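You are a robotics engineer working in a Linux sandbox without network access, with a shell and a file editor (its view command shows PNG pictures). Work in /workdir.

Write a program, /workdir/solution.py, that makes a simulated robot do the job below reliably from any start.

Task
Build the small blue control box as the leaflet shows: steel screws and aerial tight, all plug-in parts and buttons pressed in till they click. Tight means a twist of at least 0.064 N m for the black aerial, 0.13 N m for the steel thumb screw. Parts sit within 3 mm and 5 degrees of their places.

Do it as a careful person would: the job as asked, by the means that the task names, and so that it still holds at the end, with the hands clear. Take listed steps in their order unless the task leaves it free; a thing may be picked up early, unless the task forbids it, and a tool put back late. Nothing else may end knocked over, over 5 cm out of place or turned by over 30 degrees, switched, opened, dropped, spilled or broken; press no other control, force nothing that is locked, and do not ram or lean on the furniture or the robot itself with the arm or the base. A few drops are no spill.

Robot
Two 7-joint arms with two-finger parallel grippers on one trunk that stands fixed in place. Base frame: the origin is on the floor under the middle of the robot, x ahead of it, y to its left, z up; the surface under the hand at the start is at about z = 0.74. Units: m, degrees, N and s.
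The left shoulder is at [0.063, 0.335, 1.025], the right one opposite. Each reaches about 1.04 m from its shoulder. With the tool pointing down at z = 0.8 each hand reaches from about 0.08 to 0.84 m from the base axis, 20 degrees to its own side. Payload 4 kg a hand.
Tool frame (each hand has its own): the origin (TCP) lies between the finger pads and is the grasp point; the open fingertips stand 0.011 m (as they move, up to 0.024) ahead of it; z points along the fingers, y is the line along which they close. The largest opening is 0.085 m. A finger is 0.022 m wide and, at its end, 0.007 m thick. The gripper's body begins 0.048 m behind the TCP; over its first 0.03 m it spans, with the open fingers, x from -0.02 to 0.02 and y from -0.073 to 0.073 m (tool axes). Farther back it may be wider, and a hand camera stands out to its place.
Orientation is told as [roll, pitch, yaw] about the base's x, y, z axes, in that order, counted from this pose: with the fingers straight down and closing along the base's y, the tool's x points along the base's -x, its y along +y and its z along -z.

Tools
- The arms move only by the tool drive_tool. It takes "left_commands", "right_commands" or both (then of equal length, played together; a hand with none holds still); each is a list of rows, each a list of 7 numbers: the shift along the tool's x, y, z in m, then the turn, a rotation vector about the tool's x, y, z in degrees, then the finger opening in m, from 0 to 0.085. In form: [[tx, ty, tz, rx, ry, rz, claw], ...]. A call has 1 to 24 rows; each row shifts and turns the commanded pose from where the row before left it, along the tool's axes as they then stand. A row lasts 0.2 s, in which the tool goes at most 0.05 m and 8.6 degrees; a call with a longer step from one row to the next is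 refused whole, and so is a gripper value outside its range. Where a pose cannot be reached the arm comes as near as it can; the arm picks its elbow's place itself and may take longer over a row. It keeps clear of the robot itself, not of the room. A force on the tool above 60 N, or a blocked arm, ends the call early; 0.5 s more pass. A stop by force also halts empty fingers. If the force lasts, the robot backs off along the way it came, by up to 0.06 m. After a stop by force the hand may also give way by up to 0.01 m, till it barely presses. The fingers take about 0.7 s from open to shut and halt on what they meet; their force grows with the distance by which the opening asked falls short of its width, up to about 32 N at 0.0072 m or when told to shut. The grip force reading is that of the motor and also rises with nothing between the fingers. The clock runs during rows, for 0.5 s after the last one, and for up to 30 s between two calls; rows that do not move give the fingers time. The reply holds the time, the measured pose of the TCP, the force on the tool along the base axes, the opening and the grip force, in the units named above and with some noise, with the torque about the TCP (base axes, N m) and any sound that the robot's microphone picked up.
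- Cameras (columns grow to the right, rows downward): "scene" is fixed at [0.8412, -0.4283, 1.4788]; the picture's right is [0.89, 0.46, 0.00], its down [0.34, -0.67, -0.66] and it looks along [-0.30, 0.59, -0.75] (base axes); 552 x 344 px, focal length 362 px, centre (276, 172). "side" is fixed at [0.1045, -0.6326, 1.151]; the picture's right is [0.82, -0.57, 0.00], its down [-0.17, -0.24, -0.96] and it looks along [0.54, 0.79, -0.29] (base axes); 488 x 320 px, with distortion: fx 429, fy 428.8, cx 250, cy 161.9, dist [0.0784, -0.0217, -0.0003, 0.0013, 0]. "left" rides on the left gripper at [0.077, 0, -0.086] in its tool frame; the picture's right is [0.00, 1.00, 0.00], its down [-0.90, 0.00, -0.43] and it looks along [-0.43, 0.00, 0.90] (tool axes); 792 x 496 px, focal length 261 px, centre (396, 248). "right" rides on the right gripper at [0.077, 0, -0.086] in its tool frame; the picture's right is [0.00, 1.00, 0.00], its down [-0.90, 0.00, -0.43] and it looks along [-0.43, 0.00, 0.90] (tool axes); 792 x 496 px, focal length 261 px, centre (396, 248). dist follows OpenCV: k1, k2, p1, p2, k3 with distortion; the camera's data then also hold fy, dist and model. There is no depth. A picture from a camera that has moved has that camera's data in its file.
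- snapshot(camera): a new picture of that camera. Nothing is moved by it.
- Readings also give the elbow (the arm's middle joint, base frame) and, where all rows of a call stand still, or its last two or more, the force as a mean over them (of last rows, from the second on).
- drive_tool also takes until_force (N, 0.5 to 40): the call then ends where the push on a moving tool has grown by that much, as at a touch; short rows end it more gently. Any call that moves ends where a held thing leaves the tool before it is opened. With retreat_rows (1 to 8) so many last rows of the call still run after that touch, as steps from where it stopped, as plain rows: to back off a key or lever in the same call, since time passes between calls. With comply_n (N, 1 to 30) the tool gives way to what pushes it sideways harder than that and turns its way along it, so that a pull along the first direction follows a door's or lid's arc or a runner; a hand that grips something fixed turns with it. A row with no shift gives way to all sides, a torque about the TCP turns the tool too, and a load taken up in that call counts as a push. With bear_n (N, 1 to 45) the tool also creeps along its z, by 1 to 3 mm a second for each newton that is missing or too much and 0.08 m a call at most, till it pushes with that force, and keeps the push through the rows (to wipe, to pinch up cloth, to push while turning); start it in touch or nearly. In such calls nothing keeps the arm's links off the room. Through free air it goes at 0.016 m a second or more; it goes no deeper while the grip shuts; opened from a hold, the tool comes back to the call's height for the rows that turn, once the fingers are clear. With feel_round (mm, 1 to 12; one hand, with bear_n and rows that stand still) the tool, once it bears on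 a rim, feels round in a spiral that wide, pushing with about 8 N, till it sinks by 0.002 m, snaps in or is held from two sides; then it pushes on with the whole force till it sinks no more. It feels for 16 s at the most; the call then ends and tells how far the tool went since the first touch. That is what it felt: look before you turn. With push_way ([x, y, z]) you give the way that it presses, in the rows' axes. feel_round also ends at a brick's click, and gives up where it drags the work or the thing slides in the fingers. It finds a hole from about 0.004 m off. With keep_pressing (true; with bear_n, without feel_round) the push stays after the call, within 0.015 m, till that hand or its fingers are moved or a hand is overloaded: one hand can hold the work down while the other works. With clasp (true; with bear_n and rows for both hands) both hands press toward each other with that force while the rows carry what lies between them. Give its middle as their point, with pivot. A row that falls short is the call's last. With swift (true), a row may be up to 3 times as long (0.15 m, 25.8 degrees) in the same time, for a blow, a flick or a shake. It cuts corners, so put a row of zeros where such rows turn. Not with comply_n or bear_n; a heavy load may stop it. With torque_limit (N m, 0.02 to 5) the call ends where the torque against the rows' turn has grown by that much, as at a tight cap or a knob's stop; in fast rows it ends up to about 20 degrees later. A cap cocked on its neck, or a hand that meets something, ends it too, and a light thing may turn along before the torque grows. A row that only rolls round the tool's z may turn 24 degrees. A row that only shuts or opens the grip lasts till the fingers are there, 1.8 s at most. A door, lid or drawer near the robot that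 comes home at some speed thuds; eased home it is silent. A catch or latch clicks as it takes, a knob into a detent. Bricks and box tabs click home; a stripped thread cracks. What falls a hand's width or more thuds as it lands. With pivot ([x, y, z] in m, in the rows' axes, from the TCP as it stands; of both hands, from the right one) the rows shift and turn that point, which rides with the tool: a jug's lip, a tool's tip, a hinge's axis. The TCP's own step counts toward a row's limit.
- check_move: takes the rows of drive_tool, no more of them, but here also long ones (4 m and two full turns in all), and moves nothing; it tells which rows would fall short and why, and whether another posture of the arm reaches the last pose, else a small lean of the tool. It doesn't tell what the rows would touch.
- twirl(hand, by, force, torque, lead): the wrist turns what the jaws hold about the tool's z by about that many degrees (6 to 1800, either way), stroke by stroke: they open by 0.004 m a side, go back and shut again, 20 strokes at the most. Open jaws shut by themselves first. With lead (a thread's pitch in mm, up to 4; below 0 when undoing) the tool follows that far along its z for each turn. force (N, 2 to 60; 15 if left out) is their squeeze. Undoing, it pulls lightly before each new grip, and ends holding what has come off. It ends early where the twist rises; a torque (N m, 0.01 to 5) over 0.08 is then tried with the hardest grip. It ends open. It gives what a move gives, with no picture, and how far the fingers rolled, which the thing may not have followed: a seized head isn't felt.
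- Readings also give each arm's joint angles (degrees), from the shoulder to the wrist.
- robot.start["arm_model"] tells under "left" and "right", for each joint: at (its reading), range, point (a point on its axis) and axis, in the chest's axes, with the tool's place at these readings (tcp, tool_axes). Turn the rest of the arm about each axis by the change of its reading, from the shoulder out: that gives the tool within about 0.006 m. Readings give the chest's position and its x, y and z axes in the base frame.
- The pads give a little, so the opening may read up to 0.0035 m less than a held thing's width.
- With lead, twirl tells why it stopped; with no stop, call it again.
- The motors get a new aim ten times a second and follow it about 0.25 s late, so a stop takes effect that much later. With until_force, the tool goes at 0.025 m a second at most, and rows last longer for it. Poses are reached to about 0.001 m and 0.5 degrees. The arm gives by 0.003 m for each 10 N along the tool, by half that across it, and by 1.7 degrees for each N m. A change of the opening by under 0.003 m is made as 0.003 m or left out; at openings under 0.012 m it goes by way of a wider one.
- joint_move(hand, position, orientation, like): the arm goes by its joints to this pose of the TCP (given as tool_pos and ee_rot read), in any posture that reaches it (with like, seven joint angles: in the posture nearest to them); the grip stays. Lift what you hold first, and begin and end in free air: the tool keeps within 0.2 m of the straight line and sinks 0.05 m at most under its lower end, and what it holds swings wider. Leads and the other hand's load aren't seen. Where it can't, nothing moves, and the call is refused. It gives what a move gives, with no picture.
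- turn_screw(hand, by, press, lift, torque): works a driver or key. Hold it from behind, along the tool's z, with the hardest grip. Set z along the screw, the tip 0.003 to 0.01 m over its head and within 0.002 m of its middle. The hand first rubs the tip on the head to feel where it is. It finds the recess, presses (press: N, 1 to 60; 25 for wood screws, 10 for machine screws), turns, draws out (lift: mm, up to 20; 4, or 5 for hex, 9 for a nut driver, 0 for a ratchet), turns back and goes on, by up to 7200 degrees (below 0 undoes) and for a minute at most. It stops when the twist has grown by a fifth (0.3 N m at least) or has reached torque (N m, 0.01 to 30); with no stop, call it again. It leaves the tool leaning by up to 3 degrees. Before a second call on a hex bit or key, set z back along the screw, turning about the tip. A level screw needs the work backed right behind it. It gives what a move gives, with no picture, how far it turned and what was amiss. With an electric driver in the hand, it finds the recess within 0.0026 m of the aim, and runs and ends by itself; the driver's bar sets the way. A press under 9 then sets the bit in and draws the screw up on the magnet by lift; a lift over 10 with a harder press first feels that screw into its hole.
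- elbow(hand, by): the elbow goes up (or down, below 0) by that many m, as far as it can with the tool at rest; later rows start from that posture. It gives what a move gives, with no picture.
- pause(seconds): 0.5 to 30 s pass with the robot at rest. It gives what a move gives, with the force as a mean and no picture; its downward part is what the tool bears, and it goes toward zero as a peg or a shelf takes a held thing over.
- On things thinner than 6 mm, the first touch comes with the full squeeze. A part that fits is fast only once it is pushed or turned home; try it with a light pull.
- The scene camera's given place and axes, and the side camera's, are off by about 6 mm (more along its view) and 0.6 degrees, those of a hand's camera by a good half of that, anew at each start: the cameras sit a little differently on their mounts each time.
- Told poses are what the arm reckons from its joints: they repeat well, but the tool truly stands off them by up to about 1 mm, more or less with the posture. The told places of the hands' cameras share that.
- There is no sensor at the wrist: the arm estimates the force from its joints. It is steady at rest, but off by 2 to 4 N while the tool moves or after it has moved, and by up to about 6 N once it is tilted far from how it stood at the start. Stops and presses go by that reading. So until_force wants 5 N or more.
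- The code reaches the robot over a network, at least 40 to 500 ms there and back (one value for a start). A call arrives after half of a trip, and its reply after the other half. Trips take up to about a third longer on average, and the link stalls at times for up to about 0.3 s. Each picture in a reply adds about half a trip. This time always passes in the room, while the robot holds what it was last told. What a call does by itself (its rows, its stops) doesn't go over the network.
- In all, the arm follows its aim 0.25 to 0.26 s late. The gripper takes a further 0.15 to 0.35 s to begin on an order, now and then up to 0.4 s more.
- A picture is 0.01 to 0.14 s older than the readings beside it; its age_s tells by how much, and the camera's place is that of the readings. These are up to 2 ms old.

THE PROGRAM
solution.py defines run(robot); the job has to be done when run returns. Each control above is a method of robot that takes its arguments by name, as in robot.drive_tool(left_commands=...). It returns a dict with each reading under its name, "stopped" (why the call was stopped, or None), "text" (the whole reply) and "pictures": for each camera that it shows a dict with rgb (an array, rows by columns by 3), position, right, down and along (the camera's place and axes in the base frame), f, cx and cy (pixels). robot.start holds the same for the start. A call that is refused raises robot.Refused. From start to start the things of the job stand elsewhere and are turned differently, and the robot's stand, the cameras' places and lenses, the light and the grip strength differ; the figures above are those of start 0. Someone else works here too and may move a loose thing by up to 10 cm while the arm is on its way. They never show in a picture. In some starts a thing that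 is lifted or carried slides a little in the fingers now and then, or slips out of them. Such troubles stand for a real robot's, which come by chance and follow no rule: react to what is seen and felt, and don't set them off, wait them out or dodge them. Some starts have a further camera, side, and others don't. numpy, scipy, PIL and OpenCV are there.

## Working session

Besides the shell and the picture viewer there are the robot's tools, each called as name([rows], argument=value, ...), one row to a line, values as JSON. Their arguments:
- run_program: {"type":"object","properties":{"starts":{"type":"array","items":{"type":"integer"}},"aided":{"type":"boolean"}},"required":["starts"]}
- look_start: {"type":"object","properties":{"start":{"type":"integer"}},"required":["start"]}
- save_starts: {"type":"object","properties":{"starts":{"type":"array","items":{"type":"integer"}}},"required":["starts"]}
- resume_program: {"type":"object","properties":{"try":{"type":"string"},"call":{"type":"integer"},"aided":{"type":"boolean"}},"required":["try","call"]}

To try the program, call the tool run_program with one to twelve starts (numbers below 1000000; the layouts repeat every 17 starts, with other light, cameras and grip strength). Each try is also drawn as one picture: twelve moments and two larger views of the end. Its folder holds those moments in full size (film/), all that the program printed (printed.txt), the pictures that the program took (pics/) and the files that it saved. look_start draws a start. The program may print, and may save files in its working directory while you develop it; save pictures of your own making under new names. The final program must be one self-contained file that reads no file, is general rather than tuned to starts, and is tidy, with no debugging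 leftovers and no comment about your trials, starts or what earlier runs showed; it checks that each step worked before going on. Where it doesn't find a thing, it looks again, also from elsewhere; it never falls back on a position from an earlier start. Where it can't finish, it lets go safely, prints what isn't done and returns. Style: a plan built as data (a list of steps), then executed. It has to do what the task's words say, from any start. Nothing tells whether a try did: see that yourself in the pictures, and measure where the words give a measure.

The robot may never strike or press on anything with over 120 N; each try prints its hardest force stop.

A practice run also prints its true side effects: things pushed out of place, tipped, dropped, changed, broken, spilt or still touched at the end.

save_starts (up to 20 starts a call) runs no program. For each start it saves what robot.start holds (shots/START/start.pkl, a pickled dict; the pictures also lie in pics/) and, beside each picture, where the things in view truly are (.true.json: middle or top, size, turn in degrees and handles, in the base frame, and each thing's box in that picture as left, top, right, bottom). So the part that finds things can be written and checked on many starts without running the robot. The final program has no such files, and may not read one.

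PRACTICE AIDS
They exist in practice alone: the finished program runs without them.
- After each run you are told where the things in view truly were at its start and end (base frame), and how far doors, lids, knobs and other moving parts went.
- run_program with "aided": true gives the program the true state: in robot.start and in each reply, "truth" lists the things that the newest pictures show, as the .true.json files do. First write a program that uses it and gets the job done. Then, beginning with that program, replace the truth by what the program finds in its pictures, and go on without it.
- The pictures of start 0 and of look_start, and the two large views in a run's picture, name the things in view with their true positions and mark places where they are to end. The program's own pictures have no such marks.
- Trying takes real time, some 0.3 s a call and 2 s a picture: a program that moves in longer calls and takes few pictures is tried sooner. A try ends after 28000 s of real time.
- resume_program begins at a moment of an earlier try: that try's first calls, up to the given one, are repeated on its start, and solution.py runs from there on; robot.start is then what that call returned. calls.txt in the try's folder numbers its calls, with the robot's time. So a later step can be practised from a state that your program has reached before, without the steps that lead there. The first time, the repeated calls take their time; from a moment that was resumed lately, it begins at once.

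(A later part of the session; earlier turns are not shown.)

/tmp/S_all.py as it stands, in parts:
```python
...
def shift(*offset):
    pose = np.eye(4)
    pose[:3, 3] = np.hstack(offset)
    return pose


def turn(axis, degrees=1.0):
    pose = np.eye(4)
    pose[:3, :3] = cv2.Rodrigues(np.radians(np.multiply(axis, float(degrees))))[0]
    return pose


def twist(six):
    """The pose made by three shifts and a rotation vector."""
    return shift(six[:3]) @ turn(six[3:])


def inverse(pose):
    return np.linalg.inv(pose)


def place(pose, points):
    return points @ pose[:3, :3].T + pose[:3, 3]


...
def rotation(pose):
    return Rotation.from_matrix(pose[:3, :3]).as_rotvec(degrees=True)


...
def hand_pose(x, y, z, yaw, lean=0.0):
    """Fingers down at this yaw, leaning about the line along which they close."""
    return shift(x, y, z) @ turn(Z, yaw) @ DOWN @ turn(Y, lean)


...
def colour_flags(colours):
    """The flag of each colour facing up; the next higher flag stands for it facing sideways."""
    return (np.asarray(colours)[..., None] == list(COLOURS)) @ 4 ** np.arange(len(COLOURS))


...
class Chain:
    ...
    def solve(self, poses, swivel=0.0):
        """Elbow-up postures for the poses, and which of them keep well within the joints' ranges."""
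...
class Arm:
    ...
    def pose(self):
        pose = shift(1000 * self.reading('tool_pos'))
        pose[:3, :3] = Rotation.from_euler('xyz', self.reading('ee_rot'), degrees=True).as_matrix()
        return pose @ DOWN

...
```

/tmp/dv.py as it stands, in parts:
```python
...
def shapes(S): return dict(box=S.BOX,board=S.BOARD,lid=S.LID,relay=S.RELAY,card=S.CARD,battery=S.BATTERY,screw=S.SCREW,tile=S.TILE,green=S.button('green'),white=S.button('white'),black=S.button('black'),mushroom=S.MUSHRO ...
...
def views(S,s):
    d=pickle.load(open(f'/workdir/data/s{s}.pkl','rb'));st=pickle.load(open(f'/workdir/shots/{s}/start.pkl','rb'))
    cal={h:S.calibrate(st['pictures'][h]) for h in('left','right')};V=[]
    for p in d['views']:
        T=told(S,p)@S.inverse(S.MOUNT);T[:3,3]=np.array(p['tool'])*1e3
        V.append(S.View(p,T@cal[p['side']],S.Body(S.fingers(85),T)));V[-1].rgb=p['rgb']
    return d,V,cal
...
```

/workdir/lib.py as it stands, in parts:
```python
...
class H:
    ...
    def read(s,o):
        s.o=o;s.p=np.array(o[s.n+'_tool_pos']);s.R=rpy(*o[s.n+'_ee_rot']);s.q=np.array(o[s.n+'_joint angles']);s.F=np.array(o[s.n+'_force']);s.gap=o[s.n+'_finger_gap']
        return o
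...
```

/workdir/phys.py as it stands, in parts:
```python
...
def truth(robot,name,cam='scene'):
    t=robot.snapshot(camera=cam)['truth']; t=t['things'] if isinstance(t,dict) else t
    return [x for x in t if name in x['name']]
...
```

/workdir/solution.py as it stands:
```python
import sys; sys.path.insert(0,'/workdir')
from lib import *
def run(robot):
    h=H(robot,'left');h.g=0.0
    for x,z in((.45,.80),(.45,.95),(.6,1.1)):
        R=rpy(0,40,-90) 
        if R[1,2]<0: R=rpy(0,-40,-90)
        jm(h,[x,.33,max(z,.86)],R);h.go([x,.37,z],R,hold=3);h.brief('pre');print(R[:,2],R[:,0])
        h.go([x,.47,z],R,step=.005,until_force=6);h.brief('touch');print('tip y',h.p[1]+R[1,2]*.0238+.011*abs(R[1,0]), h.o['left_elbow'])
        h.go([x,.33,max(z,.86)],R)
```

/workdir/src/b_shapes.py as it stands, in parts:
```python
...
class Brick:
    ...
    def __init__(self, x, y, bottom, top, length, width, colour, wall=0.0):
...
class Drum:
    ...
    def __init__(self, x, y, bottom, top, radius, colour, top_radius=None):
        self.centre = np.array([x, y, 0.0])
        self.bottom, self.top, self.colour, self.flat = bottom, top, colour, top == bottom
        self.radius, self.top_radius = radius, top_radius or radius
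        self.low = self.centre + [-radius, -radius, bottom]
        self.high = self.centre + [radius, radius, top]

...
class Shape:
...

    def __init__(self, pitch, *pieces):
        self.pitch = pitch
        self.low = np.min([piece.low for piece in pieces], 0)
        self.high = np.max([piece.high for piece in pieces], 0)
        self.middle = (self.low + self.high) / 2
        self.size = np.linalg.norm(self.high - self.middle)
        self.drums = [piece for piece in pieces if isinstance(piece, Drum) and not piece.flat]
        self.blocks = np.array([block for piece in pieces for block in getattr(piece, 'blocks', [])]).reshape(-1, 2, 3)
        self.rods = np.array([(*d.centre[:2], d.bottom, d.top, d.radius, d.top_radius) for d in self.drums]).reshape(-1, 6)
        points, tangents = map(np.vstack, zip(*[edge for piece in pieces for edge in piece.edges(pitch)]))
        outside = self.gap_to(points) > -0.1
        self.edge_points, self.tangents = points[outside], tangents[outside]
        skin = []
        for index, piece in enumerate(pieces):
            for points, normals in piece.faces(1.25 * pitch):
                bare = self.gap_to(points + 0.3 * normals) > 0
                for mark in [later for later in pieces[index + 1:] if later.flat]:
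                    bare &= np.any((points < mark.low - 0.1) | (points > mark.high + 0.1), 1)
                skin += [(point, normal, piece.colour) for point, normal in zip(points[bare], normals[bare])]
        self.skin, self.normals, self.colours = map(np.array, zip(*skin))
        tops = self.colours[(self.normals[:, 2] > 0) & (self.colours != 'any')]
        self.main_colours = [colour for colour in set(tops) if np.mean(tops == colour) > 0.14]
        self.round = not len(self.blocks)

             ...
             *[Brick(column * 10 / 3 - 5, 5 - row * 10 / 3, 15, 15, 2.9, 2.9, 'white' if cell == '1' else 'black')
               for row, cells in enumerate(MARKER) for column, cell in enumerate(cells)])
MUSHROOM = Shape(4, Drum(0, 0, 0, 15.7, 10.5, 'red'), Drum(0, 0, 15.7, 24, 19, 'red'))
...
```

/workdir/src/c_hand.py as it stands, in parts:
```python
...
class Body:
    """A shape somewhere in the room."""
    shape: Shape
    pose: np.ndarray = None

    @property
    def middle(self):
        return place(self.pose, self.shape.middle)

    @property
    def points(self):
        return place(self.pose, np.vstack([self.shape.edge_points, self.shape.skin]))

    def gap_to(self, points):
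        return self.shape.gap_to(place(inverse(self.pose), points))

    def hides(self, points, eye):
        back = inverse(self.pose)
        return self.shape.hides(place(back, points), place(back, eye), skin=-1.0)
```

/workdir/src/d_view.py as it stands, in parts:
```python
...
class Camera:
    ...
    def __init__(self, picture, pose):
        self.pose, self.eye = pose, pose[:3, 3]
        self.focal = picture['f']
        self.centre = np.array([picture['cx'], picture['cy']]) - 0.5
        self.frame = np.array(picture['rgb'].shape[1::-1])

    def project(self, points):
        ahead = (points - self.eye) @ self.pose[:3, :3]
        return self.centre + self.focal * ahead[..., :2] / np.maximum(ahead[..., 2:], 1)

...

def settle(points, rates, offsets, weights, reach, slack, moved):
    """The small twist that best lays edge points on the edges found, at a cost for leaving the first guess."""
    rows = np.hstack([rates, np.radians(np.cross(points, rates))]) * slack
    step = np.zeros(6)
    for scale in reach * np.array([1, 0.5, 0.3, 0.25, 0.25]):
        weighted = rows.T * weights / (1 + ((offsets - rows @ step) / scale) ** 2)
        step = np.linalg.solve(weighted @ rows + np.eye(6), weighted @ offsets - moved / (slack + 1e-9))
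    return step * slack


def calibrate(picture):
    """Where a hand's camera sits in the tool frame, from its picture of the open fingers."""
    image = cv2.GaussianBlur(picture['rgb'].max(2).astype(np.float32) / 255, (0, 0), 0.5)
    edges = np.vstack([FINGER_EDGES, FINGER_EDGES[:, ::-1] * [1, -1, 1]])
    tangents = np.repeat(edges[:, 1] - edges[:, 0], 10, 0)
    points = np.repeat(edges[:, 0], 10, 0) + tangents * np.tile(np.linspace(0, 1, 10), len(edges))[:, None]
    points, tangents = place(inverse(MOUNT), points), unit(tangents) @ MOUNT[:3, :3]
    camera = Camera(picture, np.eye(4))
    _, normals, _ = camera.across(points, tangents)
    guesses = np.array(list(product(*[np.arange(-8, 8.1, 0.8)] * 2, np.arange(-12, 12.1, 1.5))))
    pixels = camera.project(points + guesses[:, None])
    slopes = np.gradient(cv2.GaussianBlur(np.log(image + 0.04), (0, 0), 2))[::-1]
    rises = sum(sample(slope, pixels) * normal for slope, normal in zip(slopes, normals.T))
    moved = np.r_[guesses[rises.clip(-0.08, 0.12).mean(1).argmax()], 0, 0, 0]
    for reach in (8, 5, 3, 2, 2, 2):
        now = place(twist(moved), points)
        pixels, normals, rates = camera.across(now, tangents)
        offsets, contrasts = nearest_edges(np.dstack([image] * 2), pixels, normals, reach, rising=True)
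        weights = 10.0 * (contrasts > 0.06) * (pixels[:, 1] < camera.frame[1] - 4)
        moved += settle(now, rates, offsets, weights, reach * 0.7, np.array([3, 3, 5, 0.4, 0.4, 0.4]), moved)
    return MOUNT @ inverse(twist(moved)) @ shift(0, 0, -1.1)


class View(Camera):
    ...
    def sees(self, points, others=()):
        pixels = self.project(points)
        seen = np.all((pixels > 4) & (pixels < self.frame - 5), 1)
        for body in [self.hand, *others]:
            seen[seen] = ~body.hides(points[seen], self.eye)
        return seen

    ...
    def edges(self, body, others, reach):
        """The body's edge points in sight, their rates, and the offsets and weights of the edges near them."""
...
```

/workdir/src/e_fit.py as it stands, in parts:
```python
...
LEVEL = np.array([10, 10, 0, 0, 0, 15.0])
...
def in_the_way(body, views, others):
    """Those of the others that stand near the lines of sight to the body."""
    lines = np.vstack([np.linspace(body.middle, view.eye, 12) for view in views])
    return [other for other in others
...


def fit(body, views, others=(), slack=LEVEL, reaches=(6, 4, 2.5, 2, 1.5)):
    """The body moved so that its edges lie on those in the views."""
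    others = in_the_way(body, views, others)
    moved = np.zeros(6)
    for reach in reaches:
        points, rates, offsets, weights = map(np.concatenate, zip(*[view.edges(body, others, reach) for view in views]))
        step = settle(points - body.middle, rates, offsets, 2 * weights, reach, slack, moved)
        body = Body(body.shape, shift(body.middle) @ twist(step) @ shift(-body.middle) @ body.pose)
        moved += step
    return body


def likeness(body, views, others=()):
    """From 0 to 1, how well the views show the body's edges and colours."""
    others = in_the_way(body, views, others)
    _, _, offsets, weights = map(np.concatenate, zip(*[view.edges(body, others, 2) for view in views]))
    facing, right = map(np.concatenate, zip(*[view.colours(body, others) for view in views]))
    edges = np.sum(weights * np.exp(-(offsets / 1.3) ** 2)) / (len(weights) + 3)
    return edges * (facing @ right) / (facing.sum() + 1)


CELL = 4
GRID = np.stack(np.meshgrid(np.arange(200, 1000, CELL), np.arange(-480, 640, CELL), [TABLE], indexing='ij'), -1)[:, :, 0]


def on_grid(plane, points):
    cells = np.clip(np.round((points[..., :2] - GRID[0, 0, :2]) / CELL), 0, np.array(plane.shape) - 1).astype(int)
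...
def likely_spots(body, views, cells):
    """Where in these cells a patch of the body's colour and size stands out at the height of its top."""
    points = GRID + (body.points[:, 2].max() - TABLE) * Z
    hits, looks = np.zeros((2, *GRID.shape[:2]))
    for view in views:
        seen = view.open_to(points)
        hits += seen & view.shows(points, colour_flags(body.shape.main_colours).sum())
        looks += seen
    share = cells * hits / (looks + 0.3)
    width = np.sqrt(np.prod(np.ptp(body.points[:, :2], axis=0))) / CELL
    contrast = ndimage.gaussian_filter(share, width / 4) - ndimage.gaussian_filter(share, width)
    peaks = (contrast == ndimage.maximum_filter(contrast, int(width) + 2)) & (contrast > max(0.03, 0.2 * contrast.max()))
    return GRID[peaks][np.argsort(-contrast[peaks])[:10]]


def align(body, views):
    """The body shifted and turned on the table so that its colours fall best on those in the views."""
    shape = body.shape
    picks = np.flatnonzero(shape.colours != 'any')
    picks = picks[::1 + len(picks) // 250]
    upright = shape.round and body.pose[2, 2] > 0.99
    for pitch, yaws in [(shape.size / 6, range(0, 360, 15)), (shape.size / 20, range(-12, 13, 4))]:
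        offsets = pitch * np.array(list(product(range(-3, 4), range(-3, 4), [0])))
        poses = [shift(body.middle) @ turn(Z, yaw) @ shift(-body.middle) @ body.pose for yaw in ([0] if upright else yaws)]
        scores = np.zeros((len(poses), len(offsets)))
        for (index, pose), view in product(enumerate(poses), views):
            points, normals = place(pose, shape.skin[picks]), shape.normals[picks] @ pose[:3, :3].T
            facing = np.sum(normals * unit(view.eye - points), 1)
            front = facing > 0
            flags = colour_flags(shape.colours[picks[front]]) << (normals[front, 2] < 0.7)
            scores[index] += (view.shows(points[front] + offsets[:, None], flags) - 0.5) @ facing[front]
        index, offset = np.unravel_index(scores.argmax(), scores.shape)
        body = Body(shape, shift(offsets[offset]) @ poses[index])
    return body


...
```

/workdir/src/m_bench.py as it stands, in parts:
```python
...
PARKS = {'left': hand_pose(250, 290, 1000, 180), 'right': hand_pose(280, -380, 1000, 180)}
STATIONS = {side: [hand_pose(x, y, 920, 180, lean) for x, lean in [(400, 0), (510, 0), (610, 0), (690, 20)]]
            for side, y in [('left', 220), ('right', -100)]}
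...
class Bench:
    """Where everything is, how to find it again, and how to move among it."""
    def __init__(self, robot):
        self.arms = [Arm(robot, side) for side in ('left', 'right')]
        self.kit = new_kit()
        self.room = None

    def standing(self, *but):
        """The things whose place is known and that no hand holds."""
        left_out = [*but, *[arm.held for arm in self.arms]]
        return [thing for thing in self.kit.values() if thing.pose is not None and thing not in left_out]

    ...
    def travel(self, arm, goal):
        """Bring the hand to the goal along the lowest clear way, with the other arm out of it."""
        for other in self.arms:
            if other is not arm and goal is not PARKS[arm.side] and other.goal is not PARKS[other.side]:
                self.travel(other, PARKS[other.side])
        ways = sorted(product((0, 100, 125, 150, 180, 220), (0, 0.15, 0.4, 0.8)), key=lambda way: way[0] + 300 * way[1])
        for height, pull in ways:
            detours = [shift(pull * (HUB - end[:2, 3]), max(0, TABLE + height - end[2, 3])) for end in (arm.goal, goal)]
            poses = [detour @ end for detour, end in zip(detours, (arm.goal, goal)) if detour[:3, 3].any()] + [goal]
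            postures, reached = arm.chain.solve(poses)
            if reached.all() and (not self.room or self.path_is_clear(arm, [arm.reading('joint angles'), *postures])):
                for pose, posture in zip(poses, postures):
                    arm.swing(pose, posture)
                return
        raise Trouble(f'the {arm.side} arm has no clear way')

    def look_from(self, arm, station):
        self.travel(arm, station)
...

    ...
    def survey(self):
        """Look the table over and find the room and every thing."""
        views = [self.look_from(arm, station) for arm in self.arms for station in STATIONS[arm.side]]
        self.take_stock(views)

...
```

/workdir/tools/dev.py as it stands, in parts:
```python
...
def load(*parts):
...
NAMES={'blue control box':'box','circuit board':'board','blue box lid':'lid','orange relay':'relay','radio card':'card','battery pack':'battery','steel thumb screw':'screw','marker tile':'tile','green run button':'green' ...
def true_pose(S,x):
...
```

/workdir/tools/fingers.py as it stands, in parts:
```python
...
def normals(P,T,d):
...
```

View /workdir/view/a.png

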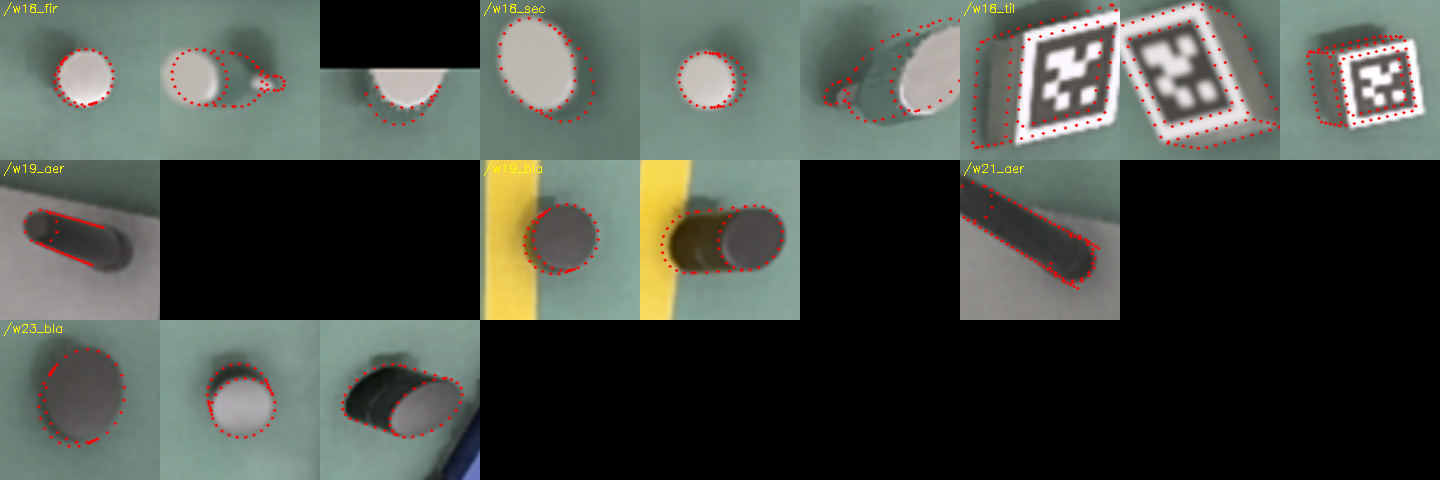

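View /workdir/view/b.png

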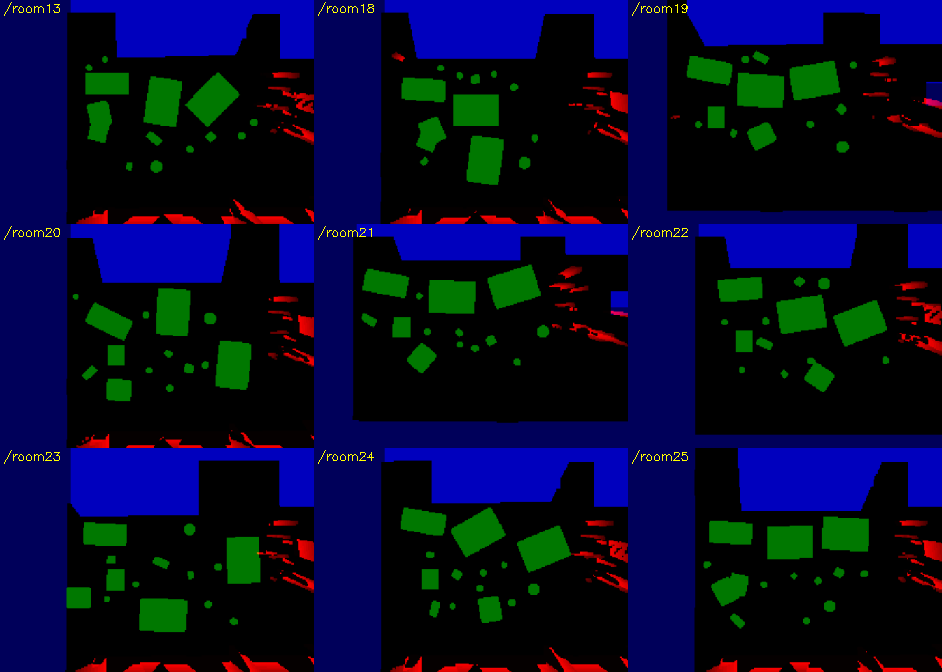

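```bash
cd /workdir && python3 - <<'E'
s=open('src/d_view.py').read()
a=s.index('def settle(');b=s.index('def calibrate(')
s=s[:a]+'''def levers(points, rates):
    """How far each edge moves in its picture for each of the six parts of a twist."""
    return np.hstack([rates, np.radians(np.cross(points, rates))])


def settle(rows, offsets, weights, reach, slack, moved):
    """The small step that best lays the edges on those found, at a cost for leaving the first guess."""
    rows = rows * slack
    step = np.zeros(len(slack))
    for scale in reach * np.array([1, 0.5, 0.3, 0.25, 0.25]):
        weighted = rows.T * weights / (1 + ((offsets - rows @ step) / scale) ** 2)
        step = np.linalg.solve(weighted @ rows + np.eye(len(slack)), weighted @ offsets - moved / (slack + 1e-9))
    return step * slack


'''+s[b:]
s=s.replace("settle(now, rates, offsets","settle(levers(now, rates), offsets")
s=s.replace('''        self.pose, self.eye = pose, pose[:3, 3]
''','''        self.pose = pose
''').replace('''    def project(self, points):''','''    @property
    def eye(self):
        return self.pose[:3, 3]

    def project(self, points):''')
open('src/d_view.py','w').write(s)
s=open('src/e_fit.py').read()
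s=s.replace('''        step = settle(points - body.middle, rates, offsets, 2 * weights, reach, slack, moved)
        body = Body(body.shape, shift(body.middle) @ twist(step) @ shift(-body.middle) @ body.pose)
''','''        step = settle(levers(points - body.middle, rates), offsets, 2 * weights, reach, slack, moved)
        body = body.nudged(step)
''')
s=s.replace("poses = [shift(body.middle) @ turn(Z, yaw) @ shift(-body.middle) @ body.pose for yaw","poses = [body.nudged(np.r_[0, 0, 0, yaw * Z]).pose for yaw")
s=s.replace('''def likeness(''','''def refine_mount(mount, views, bodies):
    """A camera's mount turned about the fingers until its views agree on where the bodies stand."""
    pivot = shift(5, 0, -15)
    slack = np.hstack([[0.2, 0.2, 0.3, 0.4, 0.4, 0.4]] + [LEVEL] * len(bodies))
    moved = np.zeros(len(slack))
    for reach in (5, 4, 3, 2, 2, 1.5):
        found = []
        for view, (index, body) in product(views, enumerate(bodies, 1)):
            points, rates, offsets, weights = view.edges(body, [other for other in bodies if other is not body], reach)
            frame = view.hand.pose @ pivot
            rows = np.zeros((len(points), len(slack)))
            rows[:, :6] = -levers(place(inverse(frame), points), rates @ frame[:3, :3])
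            rows[:, 6 * index:6 * index + 6] = levers(points - body.middle, rates)
            found.append((rows, offsets, 0.3 * weights))
        step = settle(*map(np.concatenate, zip(*found)), reach, slack, moved)
        moved += step
        bodies = [body.nudged(own) for body, own in zip(bodies, step.reshape(-1, 6)[1:])]
        mount = pivot @ twist(step[:6]) @ inverse(pivot) @ mount
        for view in views:
            view.pose = view.hand.pose @ mount
    return mount


def likeness(''')
open('src/e_fit.py','w').write(s)
s=open('src/c_hand.py').read()
s=s.replace('''    def gap_to(self, points):''','''    def nudged(self, step):
        """The body after a twist about its middle."""
        return Body(self.shape, shift(self.middle) @ twist(step) @ shift(-self.middle) @ self.pose)

    def gap_to(self, points):''')
open('src/c_hand.py','w').write(s)
E
cat > /tmp/t2.py <<'E'
import sys; sys.path.insert(0,'/workdir/tools')
from dv import *
S=load('a','b','c','d','e'); SH=shapes(S);ALL=[[],[]]
for s in (13,18,19,20,21,22,23,24,25):
    d,V,cal=views(S,s)
    B=[(true_pose(S,x),x) for x in d['truth'] if x['name'] in NAMES and not x.get('tilt')]
    bodies=[S.Body(SH[n],T) for (n,T),x in B];big=[b for b,((n,T),x) in zip(bodies,B) if n in('box','lid','holder')]
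    for side,vs in(('left',V[:4]),('right',V[4:])):
        def err():
            E=[]
            for b in bodies:
                oth=[o for o in bodies if o is not b]
                for v in vs:
                    if np.linalg.norm((v.eye-b.middle)[:2])<200 and v.sees(b.points[::5],oth).mean()>.8 and b.shape is not S.AERIAL: E.append((S.fit(b,[v],oth).middle-b.middle)[:2])
            return np.array(E)
        e0=err();m=S.refine_mount(cal[side],vs,big);e1=err();dm=S.inverse(cal[side])@m;ALL[0].append(e0);ALL[1].append(e1)
        print(s,side[0],e0.mean(0),e0.std(0),'->',e1.mean(0),e1.std(0),dm[:3,3],S.rotation(dm))
for a in ALL: print(np.sqrt((np.vstack(a)**2).mean(0)))
E
python3 /tmp/t2.py
```

```text
13 l [-0.08  0.17] [0.34 0.36] -> [-0.07 -0.54] [0.32 0.35] [-0.36 -0.02  0.01] [-0.02  0.22 -0.01]
13 r [0.31 0.52] [0.43 0.52] -> [ 0.32 -0.09] [0.35 0.42] [-0.18 -0.17  0.4 ] [-0.01  0.14  0.05]
18 l [ 0.42 -0.97] [0.41 0.64] -> [-0.26 -1.12] [0.31 0.58] [-0.2  -0.4   0.27] [-0.23  0.1  -0.06]
18 r [0.65 1.02] [0.47 0.5 ] -> [ 0.64 -0.08] [0.44 0.34] [-0.31 -0.05  0.09] [-0.02  0.24  0.13]
19 l [-0.22 -0.77] [0.34 0.27] -> [-0.68 -0.35] [0.35 0.28] [ 0.12 -0.31  0.3 ] [-0.14 -0.1  -0.07]
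19 r [-0.2  -0.04] [0.35 0.49] -> [-0.88 -0.2 ] [0.38 0.44] [-0.26 -0.36  0.3 ] [-0.17  0.13 -0.09]
20 l [-0.02 -0.42] [0.43 0.65] -> [-0.35 -0.27] [0.38 0.49] [-0.19 -0.25  0.21] [-0.12  0.06 -0.15]
20 r [-0.    0.57] [0.44 0.35] -> [0.03 0.11] [0.4  0.28] [-0.17 -0.07  0.18] [0.   0.11 0.03]
21 l [-0.55 -0.37] [0.3  0.34] -> [-0.51 -0.32] [0.29 0.35] [-0.11 -0.04  0.06] [-0.    0.03 -0.08]
21 r [-0.75  0.04] [0.26 0.33] -> [-0.58 -0.17] [0.26 0.43] [0.07 0.01 0.07] [ 0.02 -0.    0.11]
22 l [ 0.74 -0.08] [0.38 0.41] -> [-0.15  0.21] [0.39 0.49] [ 0.23 -0.5   0.36] [-0.26 -0.13  0.03]
22 r [ 0.25 -1.17] [0.52 0.6 ] -> [-0.41 -1.12] [0.49 0.48] [ 0.02 -0.47  0.48] [-0.2  -0.03 -0.04]
23 l [-1.4  -0.19] [0.25 0.42] -> [-0.61 -0.66] [0.27 0.41] [-0.16  0.36 -0.07] [0.23 0.11 0.05]
23 r [-0.18  0.47] [0.48 0.51] -> [-0.05 -0.13] [0.47 0.34] [-0.1  -0.09  0.28] [0.02 0.1  0.11]
24 l [-0.09 -0.9 ] [0.33 0.48] -> [-0.31 -0.52] [0.35 0.39] [ 0.05 -0.16  0.14] [-0.09 -0.06 -0.08]
24 r [-0.25 -0.15] [0.36 0.34] -> [-0.21 -0.09] [0.36 0.3 ] [-0.04 -0.05  0.23] [ 0.03 -0.   -0.07]
25 l [0.69 0.06] [0.5  0.52] -> [-0.17  0.35] [0.43 0.39] [ 0.29 -0.53  0.4 ] [-0.26 -0.13  0.09]
25 r [-0.04  0.58] [0.46 0.42] -> [-0.28  0.14] [0.45 0.35] [-0.1  -0.29  0.42] [-0.1   0.08  0.04]
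[0.66 0.76]
[0.56 0.63]
```

```bash
cd /workdir && cp src/e_fit.py tools/e_fit_with_ba.py.txt && python3 - <<'E'
s=open('src/e_fit.py').read()
a=s.index('def refine_mount(');b=s.index('CELL = 4')
s=s[:a]+'''def likeness(body, views, others=()):
    """From 0 to 1, how well the views show the body's edges and colours; each view may be off by a little."""
    others = in_the_way(body, views, others)
    edges, colours = [], []
    for view in views:
        own = fit(body, [view], others, np.array([0.4, 0.4, 0.4, 0, 0, 0]), (3,))
        _, _, offsets, weights = view.edges(own, others, 2)
        edges.append(weights * np.exp(-(offsets / 1.1) ** 2))
        colours.append(view.colours(own, others))
    edges, (facing, right) = np.concatenate(edges), np.hstack(colours)
    return edges.sum() / (len(edges) + 3) * (facing @ right) / (facing.sum() + 1)


'''+s[b:]
s=s.replace("colour_flags(body.shape.main_colours).sum()","colour_flags(body.shape.tops).sum()")
open('src/e_fit.py','w').write(s)
s=open('src/b_shapes.py').read()
s=s.replace("""        tops = self.colours[(self.normals[:, 2] > 0) & (self.colours != 'any')]
        self.main_colours = [colour for colour in set(tops) if np.mean(tops == colour) > 0.14]
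""","""        self.tops = tops or [pieces[0].colour]
""").replace("def __init__(self, pitch, *pieces):","def __init__(self, pitch, *pieces, tops=()):")
s=s.replace("for column, cell in enumerate(cells)])","for column, cell in enumerate(cells)], tops=['white', 'black'])")
open('src/b_shapes.py','w').write(s)
s=open('src/m_bench.py').read()
a=s.index('STATIONS =');b=s.index('HUB =')
s=s[:a]+'''LANE = [(400, 0), (490, 20), (600, 20), (710, 20)]
STATIONS = [(side, hand_pose(x, y, 920, 180, lean))
            for side, y, way in [('left', 310, 1), ('left', 110, -1), ('right', -120, 1)] for x, lean in LANE[::way]]
'''+s[b:]
s=s.replace("self.arms = [Arm(robot, side) for side in ('left', 'right')]","self.arms = {side: Arm(robot, side) for side in ('left', 'right')}")
s=s.replace("for arm in self.arms]]","for arm in self.arms.values()]]").replace("for other in self.arms:","for other in self.arms.values():")
s=s.replace("views = [self.look_from(arm, station) for arm in self.arms for station in STATIONS[arm.side]]","views = [self.look_from(self.arms[side], station) for side, station in STATIONS]")
open('src/m_bench.py','w').write(s)
E
cat > tools/build.py <<'E'
import glob,sys
src=''.join(open(f).read() for f in sorted(glob.glob('/workdir/src/*.py')))
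if len(sys.argv)>1: src+='\n'+open(sys.argv[1]).read()
open('/workdir/solution.py','w').write(src); compile(src,'solution.py','exec'); print(src.count('\n'),'lines')
E
cat > tools/tail_survey.py <<'E'
import pickle
def run(robot):
    rec=[];truth={}
    V=View
    def addt(o):
        t=o['truth']; t=t['things'] if isinstance(t,dict) else t
        for x in t: truth[x['name'],tuple(np.round(x['centre'],2)) if 'screw' in x['name'] or 'jaw' in x['name'] else 0]=x
    snap=robot.snapshot
    class R:
        def __getattr__(s,k): return getattr(robot,k)
        def snapshot(s,**k):
            o=snap(**k);addt(o);s.pic=o['pictures'][k['camera']];return o
    r=R();b=Bench(r)
    for side,st in STATIONS:
        v=b.look_from(b.arms[side],st);rec.append(dict(pic=dict(r.pic),pose=v.pose,tool=v.hand.pose,side=side))
    pickle.dump(dict(views=rec,truth=list(truth.values()),start=robot.start),open('survey.pkl','wb'))
E
python3 tools/build.py tools/tail_survey.py
```

```text
1008 lines
```

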